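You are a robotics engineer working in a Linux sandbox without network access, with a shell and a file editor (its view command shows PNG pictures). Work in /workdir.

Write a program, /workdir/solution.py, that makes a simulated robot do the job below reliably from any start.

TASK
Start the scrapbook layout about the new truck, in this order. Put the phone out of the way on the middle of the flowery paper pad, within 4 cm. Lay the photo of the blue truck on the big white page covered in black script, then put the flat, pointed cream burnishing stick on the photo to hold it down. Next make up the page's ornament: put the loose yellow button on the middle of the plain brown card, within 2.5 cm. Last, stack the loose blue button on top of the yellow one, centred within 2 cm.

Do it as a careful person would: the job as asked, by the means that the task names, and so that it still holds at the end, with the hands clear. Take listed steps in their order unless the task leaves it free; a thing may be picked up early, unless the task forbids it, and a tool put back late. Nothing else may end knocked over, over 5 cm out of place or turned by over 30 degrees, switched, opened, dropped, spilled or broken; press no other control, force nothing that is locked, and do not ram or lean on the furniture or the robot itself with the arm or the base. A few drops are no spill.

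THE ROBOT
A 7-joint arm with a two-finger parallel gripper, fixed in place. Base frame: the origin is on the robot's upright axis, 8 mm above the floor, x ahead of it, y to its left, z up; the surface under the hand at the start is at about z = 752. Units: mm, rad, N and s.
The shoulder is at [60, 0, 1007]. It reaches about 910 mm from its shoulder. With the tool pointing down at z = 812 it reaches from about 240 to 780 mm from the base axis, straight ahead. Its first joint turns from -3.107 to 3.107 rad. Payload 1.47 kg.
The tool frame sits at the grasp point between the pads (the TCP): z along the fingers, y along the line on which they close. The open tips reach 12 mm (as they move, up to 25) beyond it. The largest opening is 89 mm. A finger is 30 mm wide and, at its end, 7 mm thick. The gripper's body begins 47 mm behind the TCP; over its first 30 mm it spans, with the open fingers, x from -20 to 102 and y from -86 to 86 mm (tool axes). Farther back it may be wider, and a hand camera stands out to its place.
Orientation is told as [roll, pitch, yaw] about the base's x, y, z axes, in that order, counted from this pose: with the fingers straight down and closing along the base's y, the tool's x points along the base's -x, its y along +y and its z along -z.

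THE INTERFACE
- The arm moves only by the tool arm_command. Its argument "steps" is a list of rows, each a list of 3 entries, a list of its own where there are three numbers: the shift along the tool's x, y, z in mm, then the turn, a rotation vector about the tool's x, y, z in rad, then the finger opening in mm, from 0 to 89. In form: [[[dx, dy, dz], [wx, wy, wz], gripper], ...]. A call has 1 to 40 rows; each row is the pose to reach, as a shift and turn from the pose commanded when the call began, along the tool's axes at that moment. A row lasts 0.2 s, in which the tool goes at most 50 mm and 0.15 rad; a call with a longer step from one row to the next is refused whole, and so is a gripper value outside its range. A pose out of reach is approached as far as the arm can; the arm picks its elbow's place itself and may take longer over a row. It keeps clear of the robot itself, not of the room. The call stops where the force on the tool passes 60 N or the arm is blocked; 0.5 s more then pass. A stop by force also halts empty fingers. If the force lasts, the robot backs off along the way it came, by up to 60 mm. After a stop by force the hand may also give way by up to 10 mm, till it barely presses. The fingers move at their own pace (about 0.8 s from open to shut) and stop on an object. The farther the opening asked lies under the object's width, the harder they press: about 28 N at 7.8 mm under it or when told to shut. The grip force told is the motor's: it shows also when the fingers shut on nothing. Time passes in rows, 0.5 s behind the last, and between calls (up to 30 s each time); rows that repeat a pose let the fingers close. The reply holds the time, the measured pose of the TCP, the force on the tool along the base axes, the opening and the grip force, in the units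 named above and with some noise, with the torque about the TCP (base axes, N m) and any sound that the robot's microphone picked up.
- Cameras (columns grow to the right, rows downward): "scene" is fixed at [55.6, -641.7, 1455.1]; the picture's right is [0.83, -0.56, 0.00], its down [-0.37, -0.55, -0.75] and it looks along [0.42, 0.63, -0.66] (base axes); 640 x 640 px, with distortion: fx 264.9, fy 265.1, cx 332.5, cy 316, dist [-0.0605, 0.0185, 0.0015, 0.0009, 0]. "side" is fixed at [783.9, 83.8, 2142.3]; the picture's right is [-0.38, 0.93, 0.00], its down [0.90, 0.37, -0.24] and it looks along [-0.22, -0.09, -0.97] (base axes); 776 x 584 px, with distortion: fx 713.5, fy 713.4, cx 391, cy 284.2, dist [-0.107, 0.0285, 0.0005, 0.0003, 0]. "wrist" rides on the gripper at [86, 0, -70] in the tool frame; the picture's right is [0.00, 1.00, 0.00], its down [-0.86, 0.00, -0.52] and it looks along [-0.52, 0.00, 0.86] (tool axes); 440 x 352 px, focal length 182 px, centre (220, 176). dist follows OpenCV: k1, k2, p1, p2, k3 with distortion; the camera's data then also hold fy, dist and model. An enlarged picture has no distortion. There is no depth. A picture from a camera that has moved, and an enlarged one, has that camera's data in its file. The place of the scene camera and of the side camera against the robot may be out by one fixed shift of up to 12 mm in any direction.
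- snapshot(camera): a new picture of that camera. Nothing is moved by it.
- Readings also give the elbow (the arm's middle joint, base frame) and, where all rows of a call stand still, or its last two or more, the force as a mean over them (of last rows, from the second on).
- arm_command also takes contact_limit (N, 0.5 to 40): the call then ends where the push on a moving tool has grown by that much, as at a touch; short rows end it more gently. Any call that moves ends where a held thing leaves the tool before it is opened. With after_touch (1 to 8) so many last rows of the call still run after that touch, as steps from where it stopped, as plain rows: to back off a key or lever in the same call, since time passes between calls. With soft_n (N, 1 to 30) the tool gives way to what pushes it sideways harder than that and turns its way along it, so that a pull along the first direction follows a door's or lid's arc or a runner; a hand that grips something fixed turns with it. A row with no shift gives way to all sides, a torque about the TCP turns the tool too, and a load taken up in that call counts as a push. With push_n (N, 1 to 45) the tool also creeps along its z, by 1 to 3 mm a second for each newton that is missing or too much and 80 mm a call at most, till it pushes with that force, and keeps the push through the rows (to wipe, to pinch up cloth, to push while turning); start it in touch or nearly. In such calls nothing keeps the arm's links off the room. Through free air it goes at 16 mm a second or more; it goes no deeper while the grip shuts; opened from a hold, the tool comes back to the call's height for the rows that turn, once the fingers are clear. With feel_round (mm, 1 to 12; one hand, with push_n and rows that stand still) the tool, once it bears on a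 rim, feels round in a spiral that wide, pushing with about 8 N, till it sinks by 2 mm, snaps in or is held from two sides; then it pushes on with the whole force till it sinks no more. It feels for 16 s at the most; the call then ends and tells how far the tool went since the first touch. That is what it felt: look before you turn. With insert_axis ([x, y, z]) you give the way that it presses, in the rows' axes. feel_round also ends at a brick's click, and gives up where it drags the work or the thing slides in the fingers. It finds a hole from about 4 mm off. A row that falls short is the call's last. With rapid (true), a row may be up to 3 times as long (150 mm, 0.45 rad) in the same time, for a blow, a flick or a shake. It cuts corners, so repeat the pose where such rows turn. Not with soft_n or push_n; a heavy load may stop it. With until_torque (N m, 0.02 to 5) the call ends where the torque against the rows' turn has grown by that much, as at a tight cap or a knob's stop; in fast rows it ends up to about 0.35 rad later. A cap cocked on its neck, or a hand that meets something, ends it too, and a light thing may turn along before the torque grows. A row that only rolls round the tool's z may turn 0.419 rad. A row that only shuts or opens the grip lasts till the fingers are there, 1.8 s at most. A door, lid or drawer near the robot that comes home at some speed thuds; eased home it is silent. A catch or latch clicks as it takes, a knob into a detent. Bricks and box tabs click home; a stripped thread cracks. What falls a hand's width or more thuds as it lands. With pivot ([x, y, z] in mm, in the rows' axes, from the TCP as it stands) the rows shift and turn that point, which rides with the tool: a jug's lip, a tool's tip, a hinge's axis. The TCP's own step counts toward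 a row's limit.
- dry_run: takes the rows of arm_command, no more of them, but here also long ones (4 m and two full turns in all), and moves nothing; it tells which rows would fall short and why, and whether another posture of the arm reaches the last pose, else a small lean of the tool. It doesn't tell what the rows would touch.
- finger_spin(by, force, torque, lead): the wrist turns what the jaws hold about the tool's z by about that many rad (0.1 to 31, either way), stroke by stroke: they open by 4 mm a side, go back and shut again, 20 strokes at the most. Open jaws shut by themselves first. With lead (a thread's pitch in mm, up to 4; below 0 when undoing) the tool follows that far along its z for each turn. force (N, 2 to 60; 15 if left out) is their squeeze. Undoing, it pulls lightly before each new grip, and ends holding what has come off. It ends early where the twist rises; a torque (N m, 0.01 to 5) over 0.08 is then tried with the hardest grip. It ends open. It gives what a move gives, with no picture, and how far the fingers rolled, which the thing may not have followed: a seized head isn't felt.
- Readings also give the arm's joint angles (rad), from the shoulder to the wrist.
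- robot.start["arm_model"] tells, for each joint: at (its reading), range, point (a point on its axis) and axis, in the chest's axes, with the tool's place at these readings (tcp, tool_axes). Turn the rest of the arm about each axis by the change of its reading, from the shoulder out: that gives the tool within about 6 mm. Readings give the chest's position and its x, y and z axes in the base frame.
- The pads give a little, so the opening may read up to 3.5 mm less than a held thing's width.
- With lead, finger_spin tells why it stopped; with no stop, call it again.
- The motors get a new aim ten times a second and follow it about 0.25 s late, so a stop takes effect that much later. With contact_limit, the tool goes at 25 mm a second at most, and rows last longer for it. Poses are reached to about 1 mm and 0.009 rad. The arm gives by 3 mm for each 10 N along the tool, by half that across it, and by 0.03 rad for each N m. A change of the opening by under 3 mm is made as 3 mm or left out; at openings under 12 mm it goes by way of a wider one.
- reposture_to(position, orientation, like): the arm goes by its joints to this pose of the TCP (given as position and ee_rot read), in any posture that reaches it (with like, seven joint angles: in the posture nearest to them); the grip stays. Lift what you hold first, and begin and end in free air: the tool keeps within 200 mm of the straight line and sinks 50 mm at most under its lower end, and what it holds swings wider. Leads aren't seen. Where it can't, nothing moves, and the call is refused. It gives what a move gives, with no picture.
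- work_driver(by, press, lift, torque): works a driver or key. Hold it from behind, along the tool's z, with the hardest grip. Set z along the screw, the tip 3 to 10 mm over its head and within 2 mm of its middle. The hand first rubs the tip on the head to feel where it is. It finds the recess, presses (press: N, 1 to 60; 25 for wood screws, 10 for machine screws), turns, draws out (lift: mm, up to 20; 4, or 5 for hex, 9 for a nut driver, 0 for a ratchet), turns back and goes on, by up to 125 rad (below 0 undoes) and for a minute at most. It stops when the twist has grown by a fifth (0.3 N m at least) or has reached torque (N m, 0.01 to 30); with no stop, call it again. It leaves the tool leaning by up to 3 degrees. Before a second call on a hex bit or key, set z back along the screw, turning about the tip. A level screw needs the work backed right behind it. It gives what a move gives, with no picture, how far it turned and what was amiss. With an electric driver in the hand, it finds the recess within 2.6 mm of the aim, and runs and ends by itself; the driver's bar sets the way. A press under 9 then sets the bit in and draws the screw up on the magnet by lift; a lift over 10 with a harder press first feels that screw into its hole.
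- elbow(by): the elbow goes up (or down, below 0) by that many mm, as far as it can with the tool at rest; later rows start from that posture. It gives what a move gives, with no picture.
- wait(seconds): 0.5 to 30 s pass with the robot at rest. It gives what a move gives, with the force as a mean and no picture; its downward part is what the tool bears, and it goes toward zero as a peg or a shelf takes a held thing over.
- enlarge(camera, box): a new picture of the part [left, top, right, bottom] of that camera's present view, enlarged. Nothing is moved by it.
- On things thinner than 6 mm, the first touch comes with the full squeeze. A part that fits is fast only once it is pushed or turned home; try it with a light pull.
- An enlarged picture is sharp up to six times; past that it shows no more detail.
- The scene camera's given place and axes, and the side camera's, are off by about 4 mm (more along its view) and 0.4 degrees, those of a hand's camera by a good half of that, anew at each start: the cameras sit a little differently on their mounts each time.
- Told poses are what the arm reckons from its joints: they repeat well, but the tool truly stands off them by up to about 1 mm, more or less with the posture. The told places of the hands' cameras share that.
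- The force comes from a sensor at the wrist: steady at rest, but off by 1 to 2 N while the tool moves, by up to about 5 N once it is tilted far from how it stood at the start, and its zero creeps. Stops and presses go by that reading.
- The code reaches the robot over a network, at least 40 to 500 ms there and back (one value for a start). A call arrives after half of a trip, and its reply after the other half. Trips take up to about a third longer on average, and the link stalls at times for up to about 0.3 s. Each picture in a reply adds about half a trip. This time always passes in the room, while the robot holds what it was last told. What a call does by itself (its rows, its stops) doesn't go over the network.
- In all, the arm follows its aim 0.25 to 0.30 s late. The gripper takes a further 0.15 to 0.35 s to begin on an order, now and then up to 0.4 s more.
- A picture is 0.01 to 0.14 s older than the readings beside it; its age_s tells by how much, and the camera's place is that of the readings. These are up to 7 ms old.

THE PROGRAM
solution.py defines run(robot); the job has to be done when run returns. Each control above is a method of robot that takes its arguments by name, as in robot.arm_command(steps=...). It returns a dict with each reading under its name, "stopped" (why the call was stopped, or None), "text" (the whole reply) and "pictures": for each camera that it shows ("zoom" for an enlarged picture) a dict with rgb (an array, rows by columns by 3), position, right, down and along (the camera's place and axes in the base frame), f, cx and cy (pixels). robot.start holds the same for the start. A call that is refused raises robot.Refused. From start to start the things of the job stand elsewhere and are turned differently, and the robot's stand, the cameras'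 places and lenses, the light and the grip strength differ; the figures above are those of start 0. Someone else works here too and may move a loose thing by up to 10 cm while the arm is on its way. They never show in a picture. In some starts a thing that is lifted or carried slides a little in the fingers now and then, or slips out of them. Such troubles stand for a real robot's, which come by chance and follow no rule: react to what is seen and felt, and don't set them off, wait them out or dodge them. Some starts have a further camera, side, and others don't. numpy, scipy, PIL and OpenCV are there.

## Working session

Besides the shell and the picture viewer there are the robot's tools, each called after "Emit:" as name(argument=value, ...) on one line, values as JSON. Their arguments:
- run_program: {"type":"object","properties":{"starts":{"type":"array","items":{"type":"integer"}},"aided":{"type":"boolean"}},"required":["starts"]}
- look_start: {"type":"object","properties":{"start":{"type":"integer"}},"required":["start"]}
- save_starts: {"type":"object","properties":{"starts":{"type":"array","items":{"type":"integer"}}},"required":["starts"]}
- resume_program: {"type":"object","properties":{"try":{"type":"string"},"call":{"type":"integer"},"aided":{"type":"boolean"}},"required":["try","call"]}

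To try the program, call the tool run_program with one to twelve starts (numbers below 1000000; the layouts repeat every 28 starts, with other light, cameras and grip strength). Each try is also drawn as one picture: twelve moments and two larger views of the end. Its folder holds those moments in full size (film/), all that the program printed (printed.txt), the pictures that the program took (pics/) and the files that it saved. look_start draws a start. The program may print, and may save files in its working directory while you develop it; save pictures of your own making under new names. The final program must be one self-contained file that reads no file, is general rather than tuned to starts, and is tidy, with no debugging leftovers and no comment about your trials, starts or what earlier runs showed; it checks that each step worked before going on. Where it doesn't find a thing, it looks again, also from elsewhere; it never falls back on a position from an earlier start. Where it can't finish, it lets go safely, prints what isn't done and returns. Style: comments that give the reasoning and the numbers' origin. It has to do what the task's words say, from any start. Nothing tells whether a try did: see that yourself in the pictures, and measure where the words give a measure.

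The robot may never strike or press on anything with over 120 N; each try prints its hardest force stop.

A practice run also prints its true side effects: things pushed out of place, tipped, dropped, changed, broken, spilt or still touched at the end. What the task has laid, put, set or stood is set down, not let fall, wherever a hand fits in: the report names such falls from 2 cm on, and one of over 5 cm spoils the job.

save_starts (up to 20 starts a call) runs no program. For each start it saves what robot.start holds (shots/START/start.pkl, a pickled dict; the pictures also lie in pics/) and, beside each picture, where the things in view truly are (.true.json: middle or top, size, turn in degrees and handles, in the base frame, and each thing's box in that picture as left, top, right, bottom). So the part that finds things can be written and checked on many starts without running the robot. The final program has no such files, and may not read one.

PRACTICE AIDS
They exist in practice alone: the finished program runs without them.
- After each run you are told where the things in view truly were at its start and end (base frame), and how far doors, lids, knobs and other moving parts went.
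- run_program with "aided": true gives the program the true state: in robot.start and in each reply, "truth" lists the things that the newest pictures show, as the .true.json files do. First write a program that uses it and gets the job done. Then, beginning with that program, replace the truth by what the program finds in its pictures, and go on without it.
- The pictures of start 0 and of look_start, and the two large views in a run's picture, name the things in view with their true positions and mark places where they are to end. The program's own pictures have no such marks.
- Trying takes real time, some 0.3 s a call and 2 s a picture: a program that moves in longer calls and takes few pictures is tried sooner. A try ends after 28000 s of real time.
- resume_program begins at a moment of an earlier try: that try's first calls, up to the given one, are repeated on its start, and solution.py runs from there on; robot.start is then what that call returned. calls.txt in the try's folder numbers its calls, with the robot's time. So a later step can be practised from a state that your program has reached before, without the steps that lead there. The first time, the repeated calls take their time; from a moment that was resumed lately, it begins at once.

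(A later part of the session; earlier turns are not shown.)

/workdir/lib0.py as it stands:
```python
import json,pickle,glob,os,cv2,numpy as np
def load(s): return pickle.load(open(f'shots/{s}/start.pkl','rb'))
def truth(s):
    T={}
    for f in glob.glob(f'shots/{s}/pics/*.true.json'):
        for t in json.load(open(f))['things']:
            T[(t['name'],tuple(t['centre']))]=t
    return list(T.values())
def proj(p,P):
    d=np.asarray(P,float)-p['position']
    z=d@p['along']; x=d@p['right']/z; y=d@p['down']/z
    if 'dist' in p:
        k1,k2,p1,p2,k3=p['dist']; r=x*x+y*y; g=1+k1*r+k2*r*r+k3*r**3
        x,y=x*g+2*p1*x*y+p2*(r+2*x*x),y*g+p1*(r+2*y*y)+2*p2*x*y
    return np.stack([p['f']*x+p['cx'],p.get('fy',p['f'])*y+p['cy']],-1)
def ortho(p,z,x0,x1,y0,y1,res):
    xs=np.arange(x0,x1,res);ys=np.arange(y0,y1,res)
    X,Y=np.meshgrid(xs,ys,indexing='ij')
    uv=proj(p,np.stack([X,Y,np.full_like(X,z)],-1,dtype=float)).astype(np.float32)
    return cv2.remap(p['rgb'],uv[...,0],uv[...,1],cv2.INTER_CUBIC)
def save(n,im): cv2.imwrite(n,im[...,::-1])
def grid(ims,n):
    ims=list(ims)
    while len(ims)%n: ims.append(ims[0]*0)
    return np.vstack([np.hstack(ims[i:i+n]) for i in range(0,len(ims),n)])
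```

View /workdir/v/side0.png

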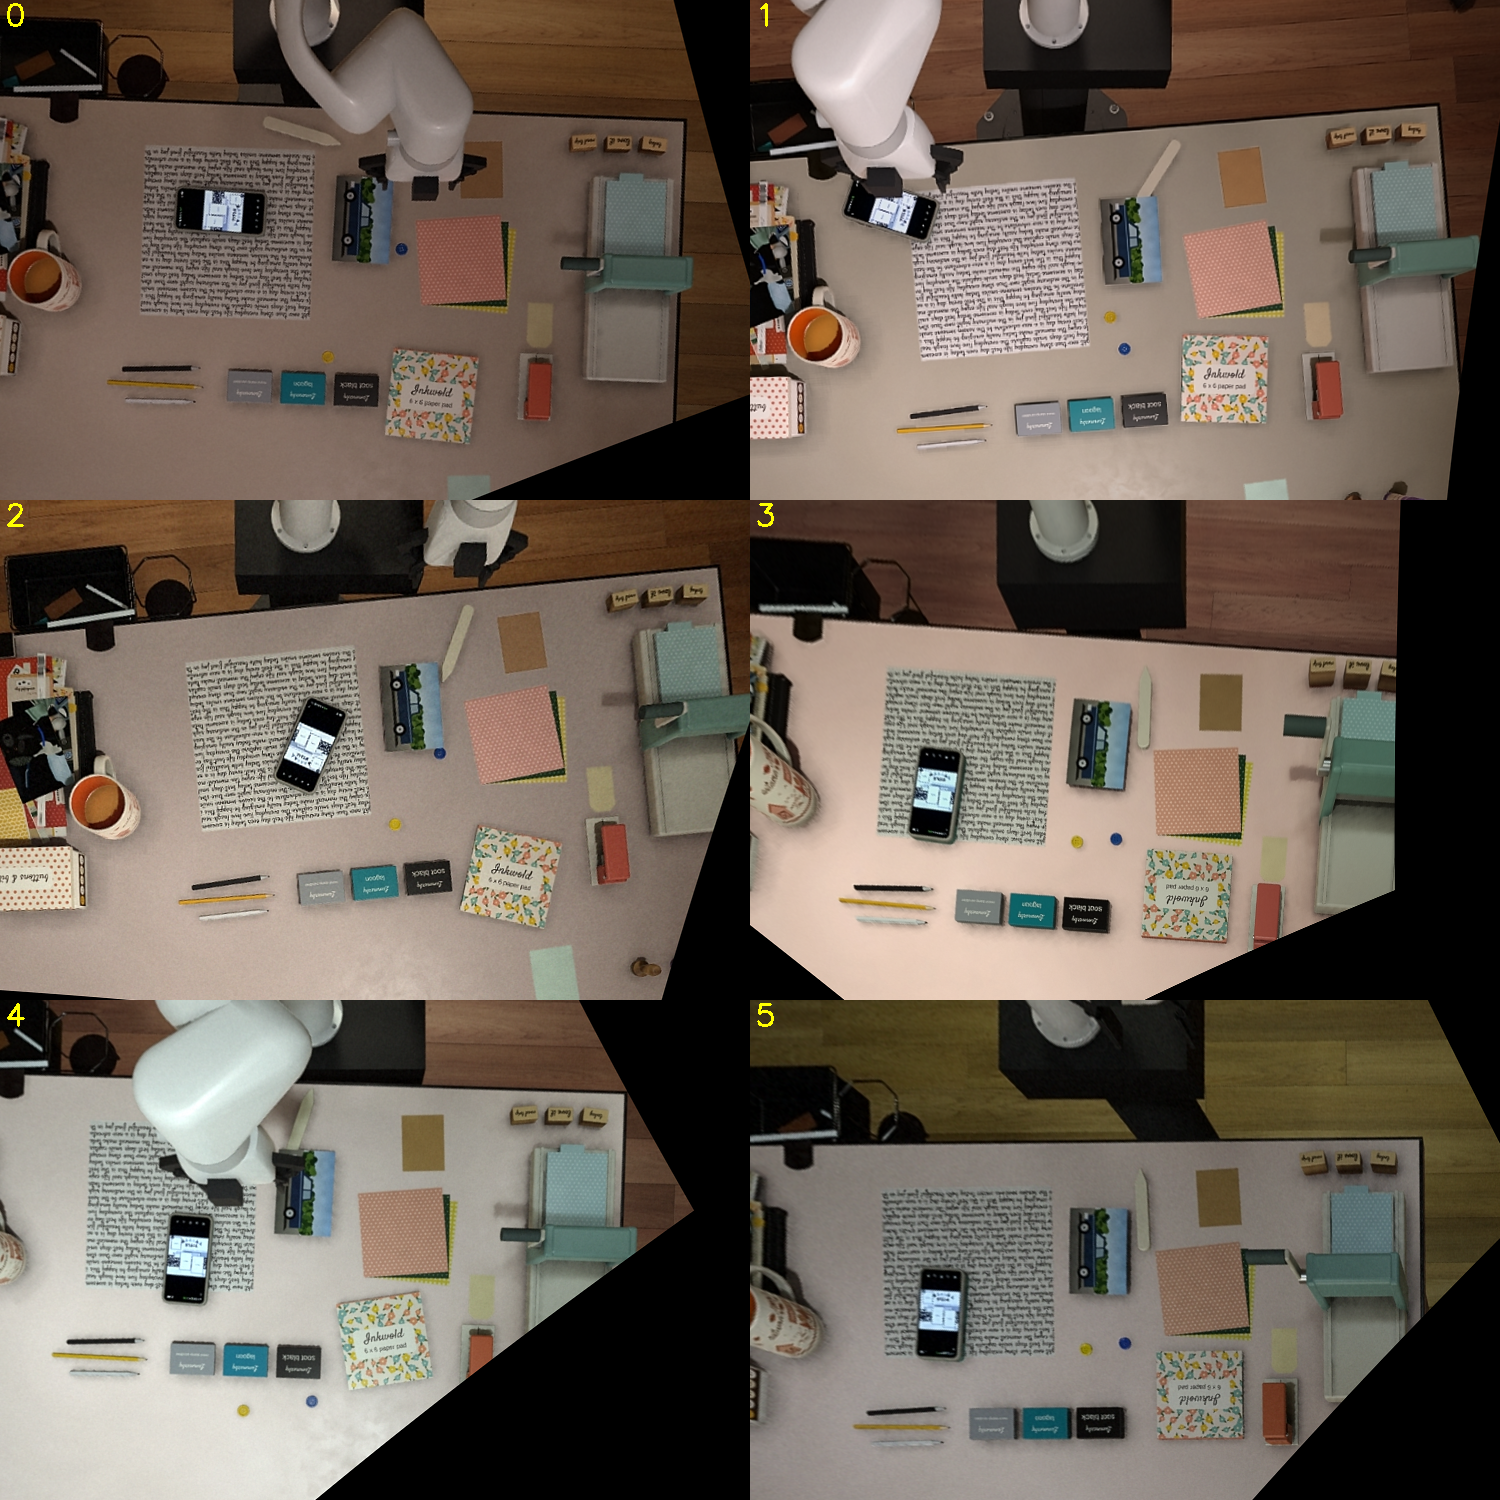

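View /workdir/v/side6.png

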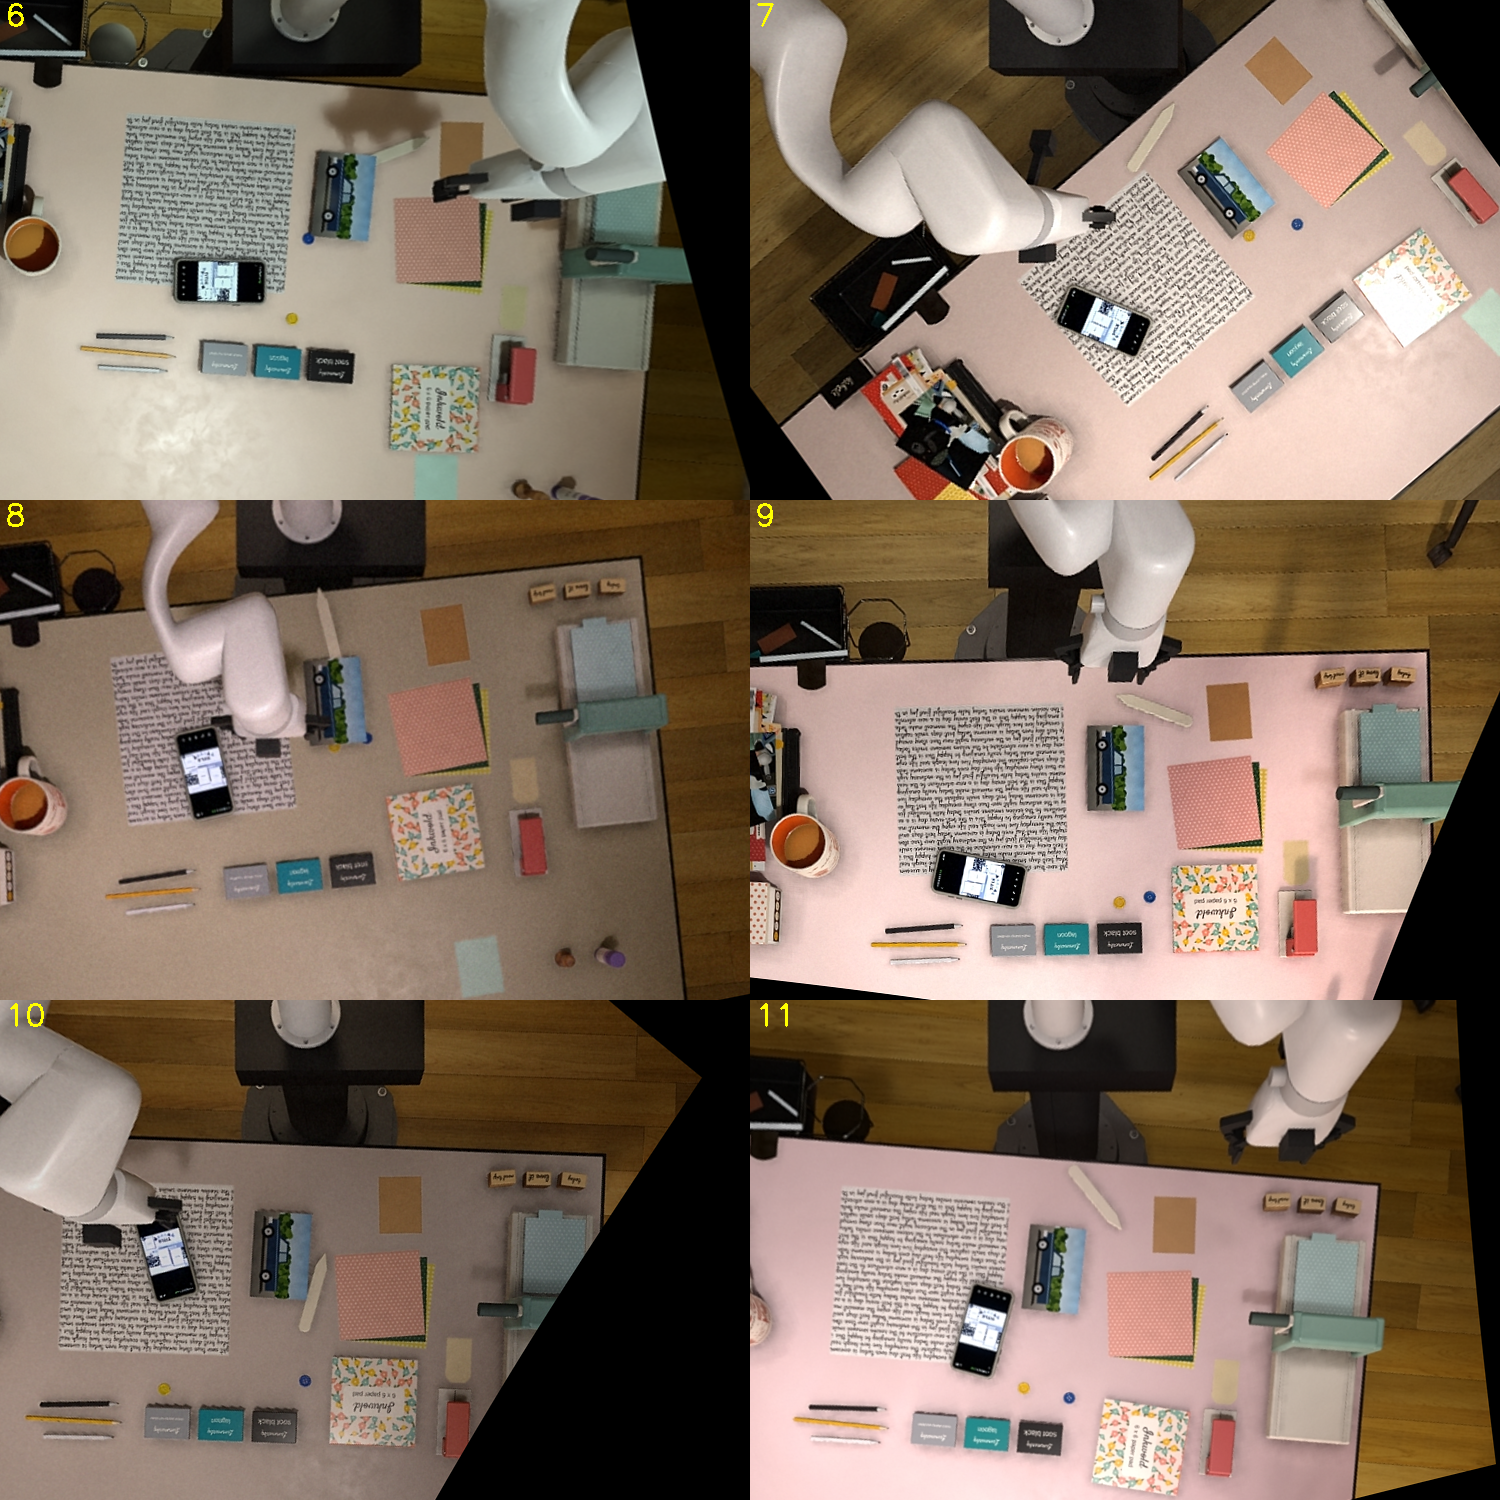

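View /workdir/v/side12.png

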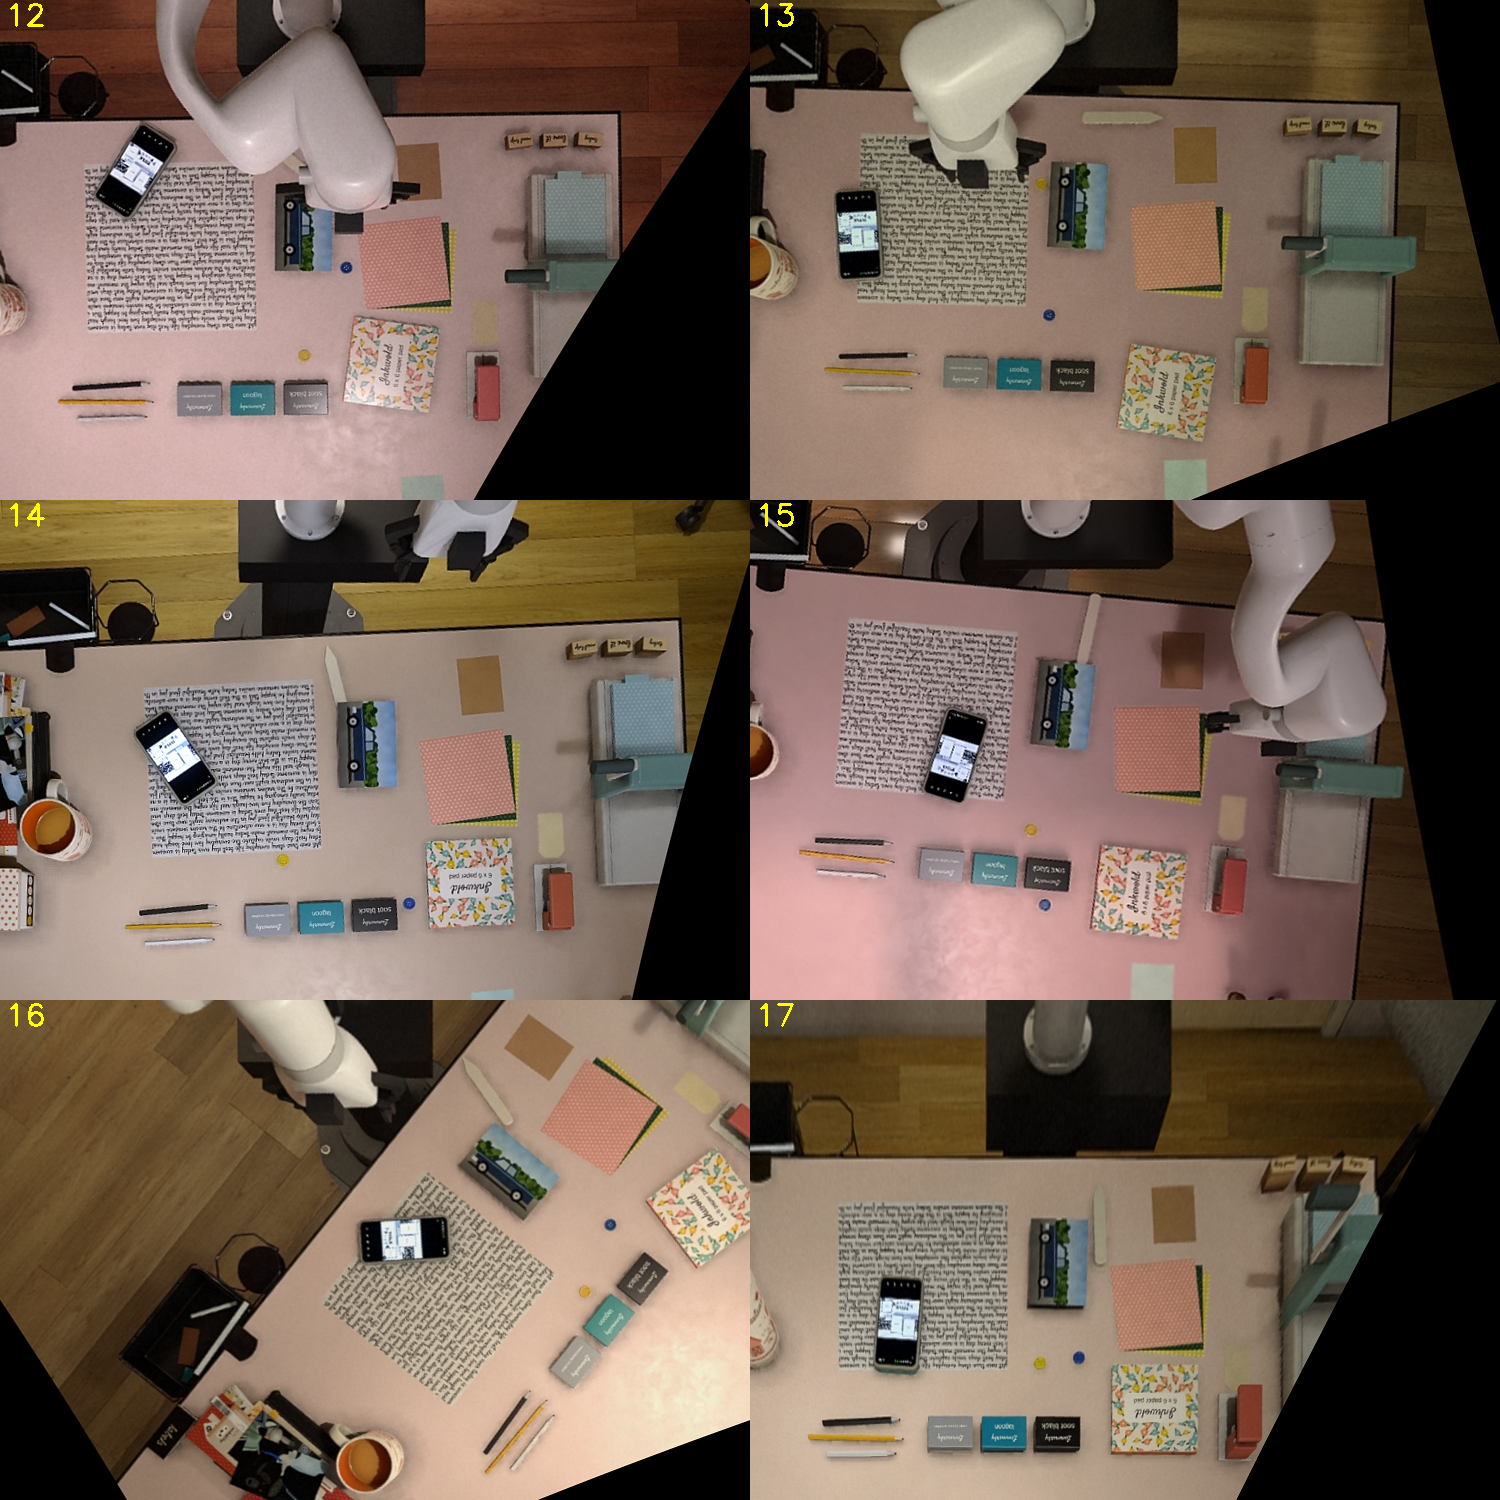

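View /workdir/v/side18.png

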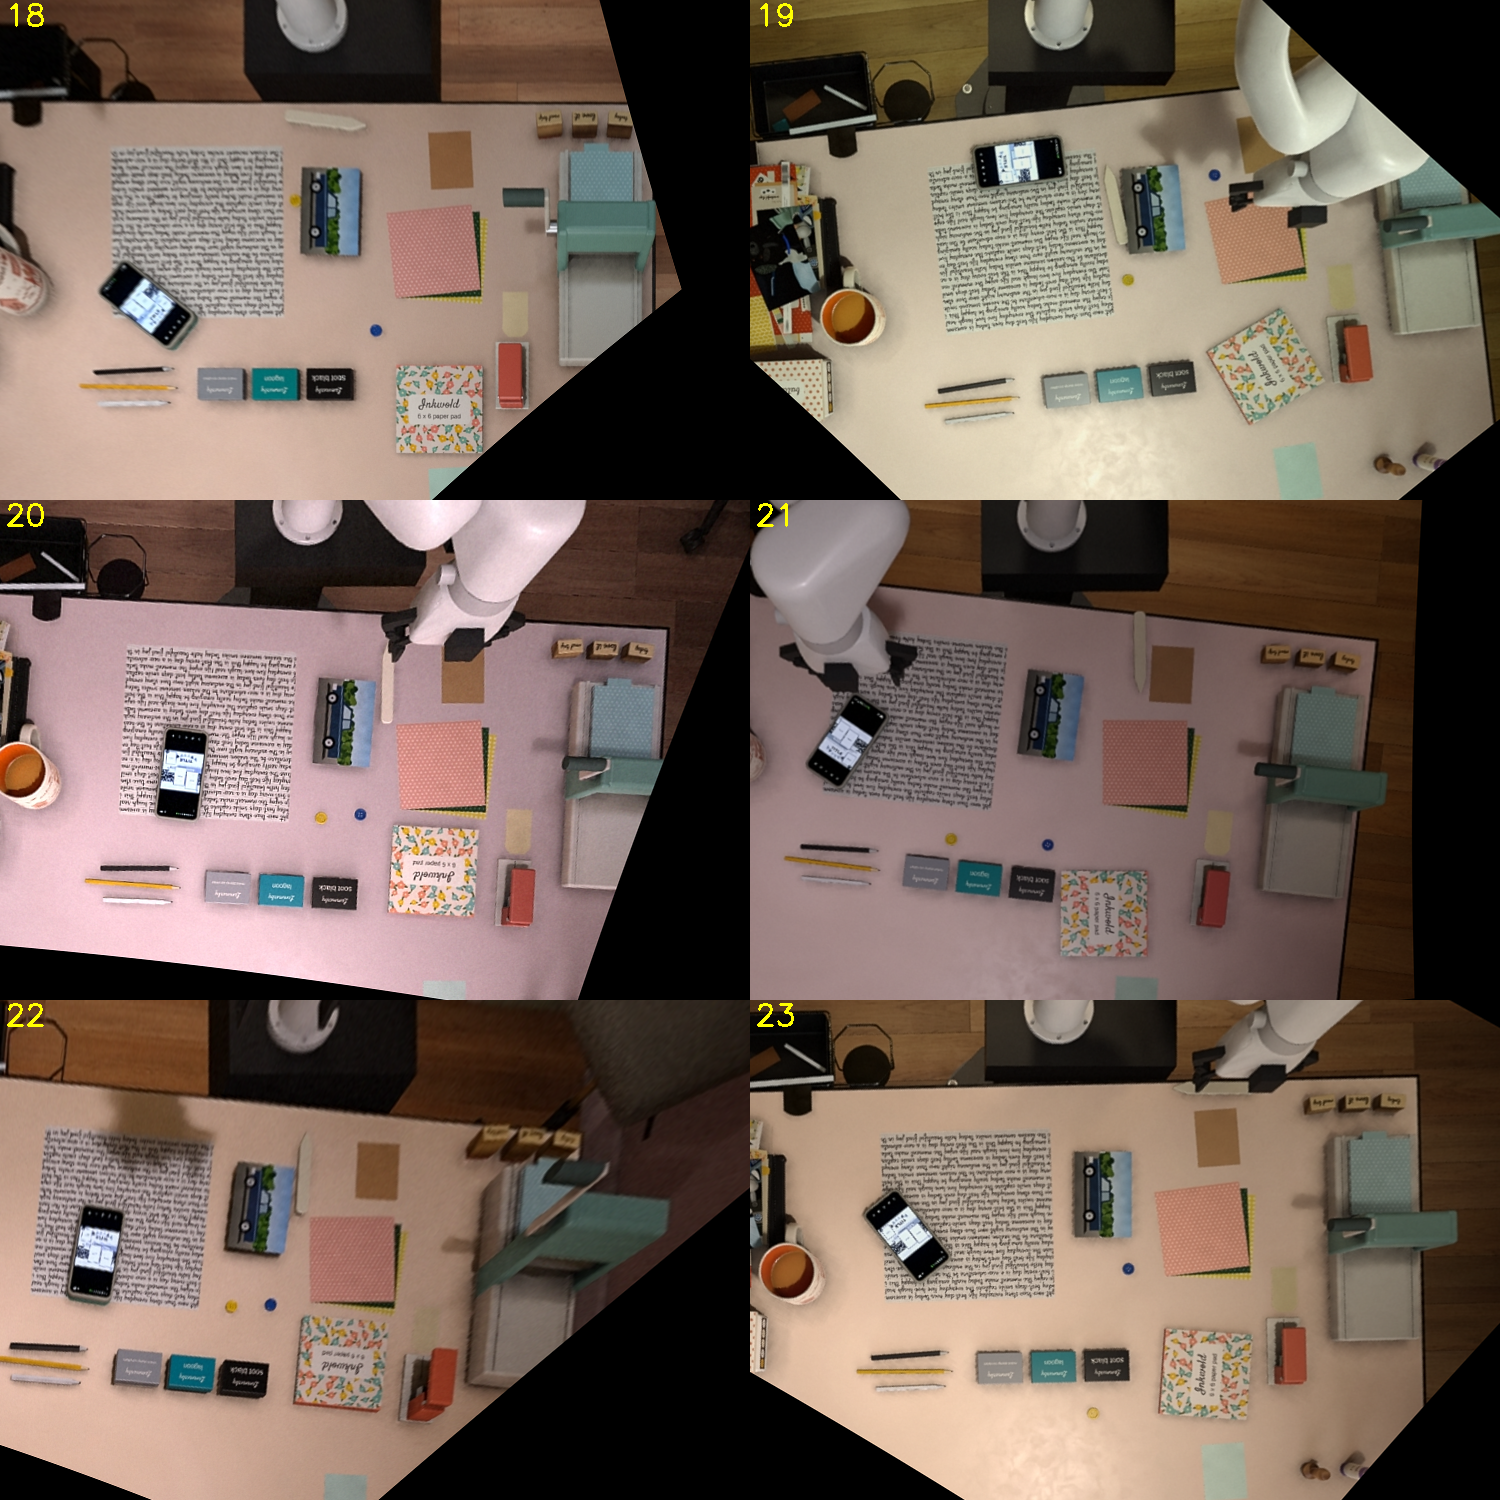

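View /workdir/v/side24.png

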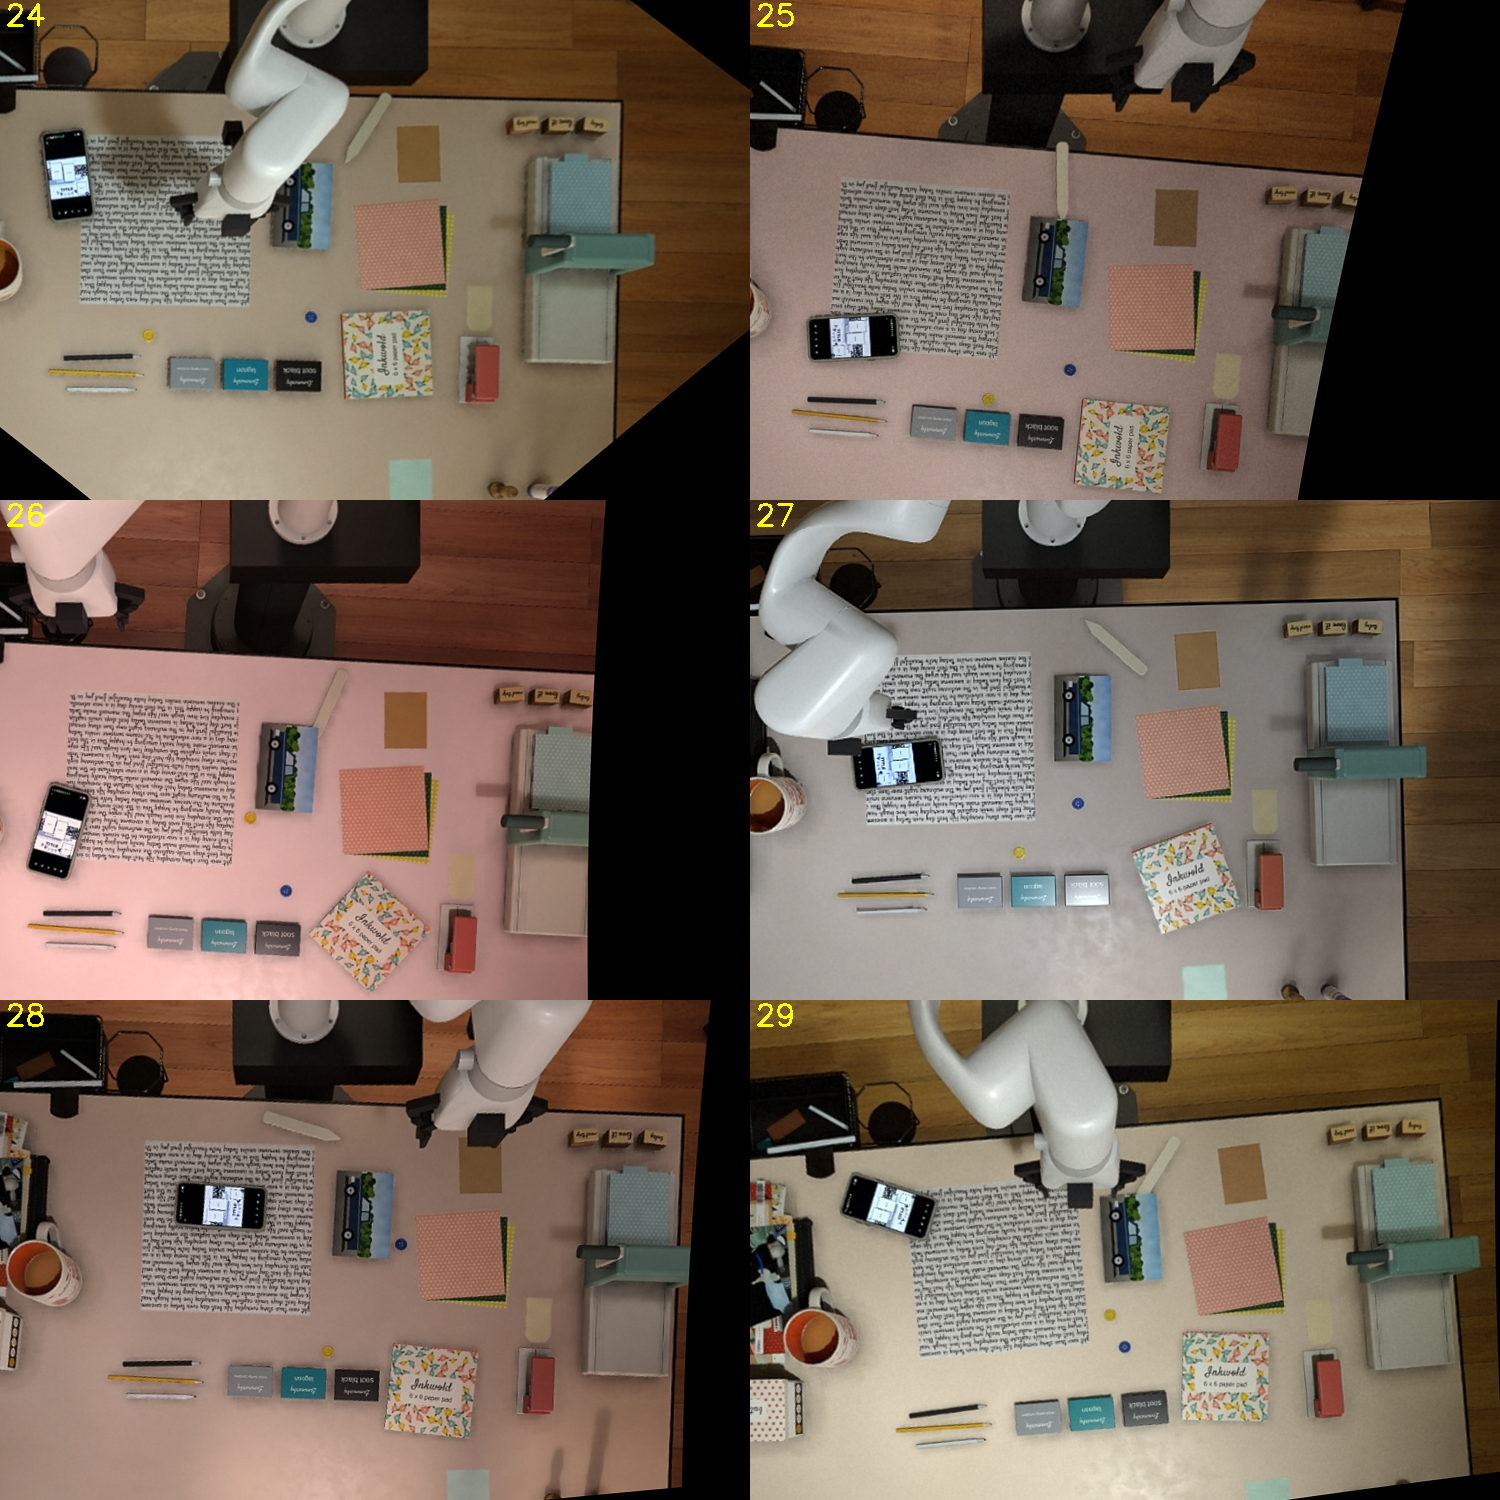

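```bash
cd /workdir; cat > base.py <<'E'
import numpy as np, cv2, pickle
from scipy.spatial.transform import Rotation as Rot
R0=np.diag([-1.,1,-1])
def rpy(r): return Rot.from_euler('xyz',r).as_matrix()@R0
class Arm:
    def __init__(s,robot):
        s.r=robot; s.last=robot.start; s.p=np.array(robot.start['position'],float); s.R=rpy(robot.start['ee_rot']); s.g=89
    def rows(s,p,R,g,step=45,turn=.13):
        d=s.R.T@(np.asarray(p,float)-s.p); w=Rot.from_matrix(s.R.T@R).as_rotvec()
        n=int(max(1,np.ceil(np.linalg.norm(d)/step),np.ceil(np.linalg.norm(w)/turn)))
        return [[(d*k/n).tolist(),(w*k/n).tolist(),float(g)] for k in range(1,n+1)]
    def go(s,p=None,R=None,g=None,step=45,turn=.13,hold=0,**kw):
        p=s.p if p is None else np.asarray(p,float); R=s.R if R is None else R; g=s.g if g is None else g
        rows=s.rows(p,R,g,step,turn); rows+= [rows[-1]]*hold
        o=s.r.arm_command(steps=rows,**kw); s.last=o; s.g=g
        if o['stopped']:
            s.p=np.array(o['position'],float); s.R=rpy(o['ee_rot'])
        else: s.p=p; s.R=R
        return o
def thing(o,n): return [t for t in o['truth'] if t['name']==n]
def brief(o): return {k:o.get(k) for k in('t','position','ee_rot','contact_force','moment','gripper_width','grasp_force','stopped')}
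E
cat base.py > solution.py; cat >> solution.py <<'E'
def run(robot):
    a=Arm(robot)
    print(robot.start.keys())
    ph=thing(robot.start,'truck photo')[0]; c=np.array(ph['centre'])
    o=a.go(c+[-60,0,150]); print(o['text'],o['pictures'].keys())
    o=a.go(c+[-140,0,20]); print(o['text'])
    o=robot.enlarge(camera='wrist',box=[110,60,330,236]); print(o['text']); print({k:(v if k!='rgb' else v.shape) for k,v in o['pictures']['zoom'].items()})
    a.go(c+[-140,0,100])
    for yaw in (1.57,-1.57):
        d=np.array([np.cos(yaw),np.sin(yaw),0])
        a.go(c-130*d+[0,0,100],rpy([0,0,yaw]))
        o=a.go(c-130*d+[0,0,25]); print(brief(o))
        robot.enlarge(camera='wrist',box=[110,60,330,236])
        a.go(c-130*d+[0,0,100])
        a.go(c+[0,0,100],rpy([0,0,0]))
    o=robot.enlarge(camera='scene',box=[260,270,360,370]); print({k:(v if k!='rgb' else v.shape) for k,v in o['pictures']['zoom'].items()})
E
```

```text
(no output)
```

Emit:
run_program(starts=[0], aided=true)

```text
start 0: the program ran to its end; ended at 26 s after 15 calls; force stops 0; side effects: none; picture: runs/003_start0/film.png
truly, at the start (base frame, mm): phone middle [425.0, -150.0, 757.0], turned 176.0 degrees; paper pad middle [753.0, 227.0, 755.0], turned 84.0 degrees; truck photo middle [440.0, 104.0, 763.0], its own corners [[367.0, 159.0, 762.0], [361.0, 58.0, 762.0], [513.0, 49.0, 762.0], [519.0, 150.0, 762.0]], 100% lying open; script scrapbook page middle [461.0, -139.0, 752.0], its own corners [[313.0, 19.0, 752.0], [304.0, -286.0, 752.0], [608.0, -296.0, 752.0], [618.0, 9.0, 752.0]], 100% lying open; paper burnisher middle [282.0, -4.0, 754.0], turned -107.0 degrees; button middle [684.0, 42.0, 753.0], turned 18.0 degrees; kraft card middle [348.0, 318.0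, 752.0], its own corners [[297.0, 355.0, 752.0], [298.0, 279.0, 752.0], [400.0, 280.0, 752.0], [398.0, 356.0, 752.0]], 100% lying open; button middle [491.0, 174.0, 753.0], turned 8.0 degrees; pink dotted paper middle [510.0, 280.0, 753.0], its own corners [[429.0, 351.0, 753.0], [439.0, 199.0, 752.0], [591.0, 210.0, 753.0], [581.0, 362.0, 753.0]], 100% lying open; green sprig paper middle [516.0, 288.0, 752.0], its own corners [[442.0, 366.0, 752.0], [439.0, 214.0, 752.0], [591.0, 211.0, 752.0], [594.0, 363.0, 752.0]], 100% lying open; yellow check paper middle [523.0, 296.0, 752.0], its own corners [[455.0, 380.0, 752.0], [439.0, 228.0, 752.0], [590.0, 212.0, 752.0], [606.0, 364.0, 752.0]], 100% lying open; embossing crank middle [544.0, 470.0, 875.0], turned to 0.0 degrees (shut 0.0, open 1440.0); black ink pad lid middle [745.0, 93.0, 763.0], turned -92.0 degrees; blank gift tag middle [627.0, 422.0, 752.0], its own corners [[657.0, 444.0, 752.0], [588.0, 446.0, 752.0], [587.0, 401.0, 752.0], [655.0, 399.0, 752.0]], 100% lying open; black ink pad middle [745.0, 93.0, 757.0], turned -92.0 degrees; paper pad's cover middle [755.0, 227.0, 758.0], turned to -0.0 degrees (shut 0.0, open 180.0)
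truly, at the end (base frame, mm): phone middle [425.0, -150.0, 757.0], turned 176.0 degrees; paper pad middle [753.0, 227.0, 755.0], turned 84.0 degrees; truck photo middle [440.0, 104.0, 763.0], its own corners [[367.0, 159.0, 762.0], [361.0, 58.0, 762.0], [513.0, 49.0, 762.0], [519.0, 150.0, 762.0]], 100% lying open; script scrapbook page middle [461.0, -139.0, 752.0], its own corners [[313.0, 19.0, 752.0], [304.0, -286.0, 752.0], [608.0, -296.0, 752.0], [618.0, 9.0, 752.0]], 100% lying open; paper burnisher middle [282.0, -4.0, 754.0], turned -107.0 degrees; button middle [684.0, 42.0, 753.0], turned 18.0 degrees; kraft card middle [348.0, 318.0, 752.0], its own corners [[297.0, 355.0, 752.0], [298.0, 279.0, 752.0], [400.0, 280.0, 752.0], [398.0, 356.0, 752.0]], 100% lying open; button middle [491.0, 174.0, 753.0], turned 8.0 degrees; pink dotted paper middle [510.0, 280.0, 753.0], its own corners [[429.0, 351.0, 753.0], [439.0, 199.0, 752.0], [591.0, 210.0, 753.0], [581.0, 362.0, 753.0]], 100% lying open; green sprig paper middle [516.0, 288.0, 752.0], its own corners [[442.0, 366.0, 752.0], [439.0, 214.0, 752.0], [591.0, 211.0, 752.0], [594.0, 363.0, 752.0]], 100% lying open; yellow check paper middle [523.0, 296.0, 752.0], its own corners [[455.0, 380.0, 752.0], [439.0, 228.0, 752.0], [590.0, 212.0, 752.0], [606.0, 364.0, 752.0]], 100% lying open; black ink pad lid middle [745.0, 93.0, 763.0], turned -92.0 degrees; black ink pad middle [745.0, 93.0, 757.0], turned -92.0 degrees; embossing crank middle [544.0, 470.0, 875.0], turned to 0.0 degrees (shut 0.0, open 1440.0); teal ink pad lid middle [742.0, -2.0, 763.0], turned -92.0 degrees; paper pad's cover middle [755.0, 227.0, 758.0], turned to -0.0 degrees (shut 0.0, open 180.0)
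truly, parts that move: embossing crank turns from 0 (shut) to 1440 (open) degrees: 0 at the start, 0 to 0 on the way, 0 at the end; paper pad's cover turns from 0 (shut) to 180 (open) degrees: -0 at the start, -0 to -0 on the way, -0 at the end; punch lever turns from 0 (shut) to 12 (open) degrees: -0 at the start, -0 to -0 on the way, -0 at the end
dict_keys(['stopped', 'text', 't', 'position', 'ee_rot', 'contact_force', 'moment', 'gripper_width', 'grasp_force', 'joint angles', 'elbow', 'chest position', 'chest axes', 'truth', 'pictures', 'arm_model'])
t: 1.6
position: [380.0, 104.6, 912.7]
ee_rot: [0.002, 0.0, 0.0]
contact_force: [0.1, 0.0, 0.1]
moment: [-0.01, 0.01, 0.0]
gripper_width: 88.7
grasp_force: 0.0
joint angles: [1.412, -0.735, -0.997, 2.543, -0.665, 1.15, -2.276]
elbow: [76.0, -180.0, 1242.9]
joints allow a turn about the tool's z of: [5.934, -1.047]
chest position: [0.0, 0.0, 1007.1]
chest axes: [[1.0, 0.0, 0.0], [0.0, 1.0, 0.0], [0.0, 0.0, 1.0]] dict_keys([])
t: 3.3
position: [299.6, 103.9, 783.1]
ee_rot: [0.0, 0.002, -0.002]
contact_force: [-0.1, -0.1, -0.3]
moment: [0.0, -0.02, 0.0]
gripper_width: 88.7
grasp_force: 0.0
joint angles: [1.374, -0.583, -1.185, 2.915, -0.918, 0.698, -2.098]
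elbow: [78.9, -151.8, 1261.9]
joints allow a turn about the tool's z of: [6.283, -1.047]
chest position: [0.0, 0.1, 1007.1]
chest axes: [[1.0, 0.0, 0.0], [0.0, 1.0, 0.0], [0.0, 0.0, 1.0]]
2.00 times; it has an f, cx and cy of its own
{'position': array([211.7, 104.4, 853.4]), 'right': array([-6.e-04,  1.e+00, -4.e-04]), 'down': array([8.565e-01, 8.000e-04, 5.161e-01]), 'along': array([ 5.161e-01, -1.000e-04, -8.565e-01]), 'f': 363.4, 'cx': 220.0, 'cy': 232.0, 'age_s': 0.125, 'rgb': (352, 440, 3)}
{'t': 9.3, 'position': [390.5, 20.8, 854.3], 'ee_rot': [-0.002, 0.0, 1.023], 'contact_force': [0.0, 0.0, 0.0], 'moment': [-0.01, -0.01, -0.01], 'gripper_width': 88.7, 'grasp_force': 0.1, 'stopped': None}
{'t': 19.9, 'position': [526.7, 242.5, 853.4], 'ee_rot': [0.002, -0.007, -2.122], 'contact_force': [0.1, -0.1, -0.1], 'moment': [0.01, 0.02, -0.01], 'gripper_width': 88.7, 'grasp_force': 0.0, 'stopped': None}
{'position': array([  55.6, -641.7, 1455.1]), 'right': array([ 0.8309, -0.5564,  0.    ]), 'down': array([-0.3659, -0.5465, -0.7533]), 'along': array([ 0.4192,  0.6259, -0.6577]), 'f': 1684.8, 'cx': 464.5, 'cy': 294.9, 'age_s': 0.108, 'rgb': (640, 640, 3)}
```

```bash
cd /workdir; ls -R runs/003_start0; cat runs/003_start0/calls.txt | cut -c1-300; python3 -c "
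from lib0 import *
f=sorted(glob.glob('runs/003_start0/pics/*zoom*.png'))
save('v/a.png',grid([cv2.resize(cv2.imread(x),(880,704))[...,::-1] for x in f],2))"
```

```text
runs/003_start0:
calls.txt
film
film.png
pics
printed.txt
solution.py

runs/003_start0/film:
00_0s.png
01_0s.png
02_5s.png
03_5s.png
04_11s.png
05_11s.png
06_18s.png
07_18s.png
08_26s.png
09_26s.png
10_26s.png
11_26s.png

runs/003_start0/pics:
000_scene.json
000_scene.png
000_side.json
000_side.png
000_wrist.json
000_wrist.png
003_zoom.json
003_zoom.png
008_zoom.json
008_zoom.png
015_zoom.json
015_zoom.png
019_zoom.json
019_zoom.png
1 1.6 s arm_command
2 3.3 s arm_command
3 3.7 s enlarge
4 5.3 s arm_command
5 8.2 s arm_command
6 9.3 s arm_command
7 9.8 s enlarge
8 11.4 s arm_command
9 14.9 s arm_command
10 18.4 s arm_command
11 19.9 s arm_command
12 20.4 s enlarge
13 22.0 s arm_command
14 25.5 s arm_command
15 25.9 s enlarge
```

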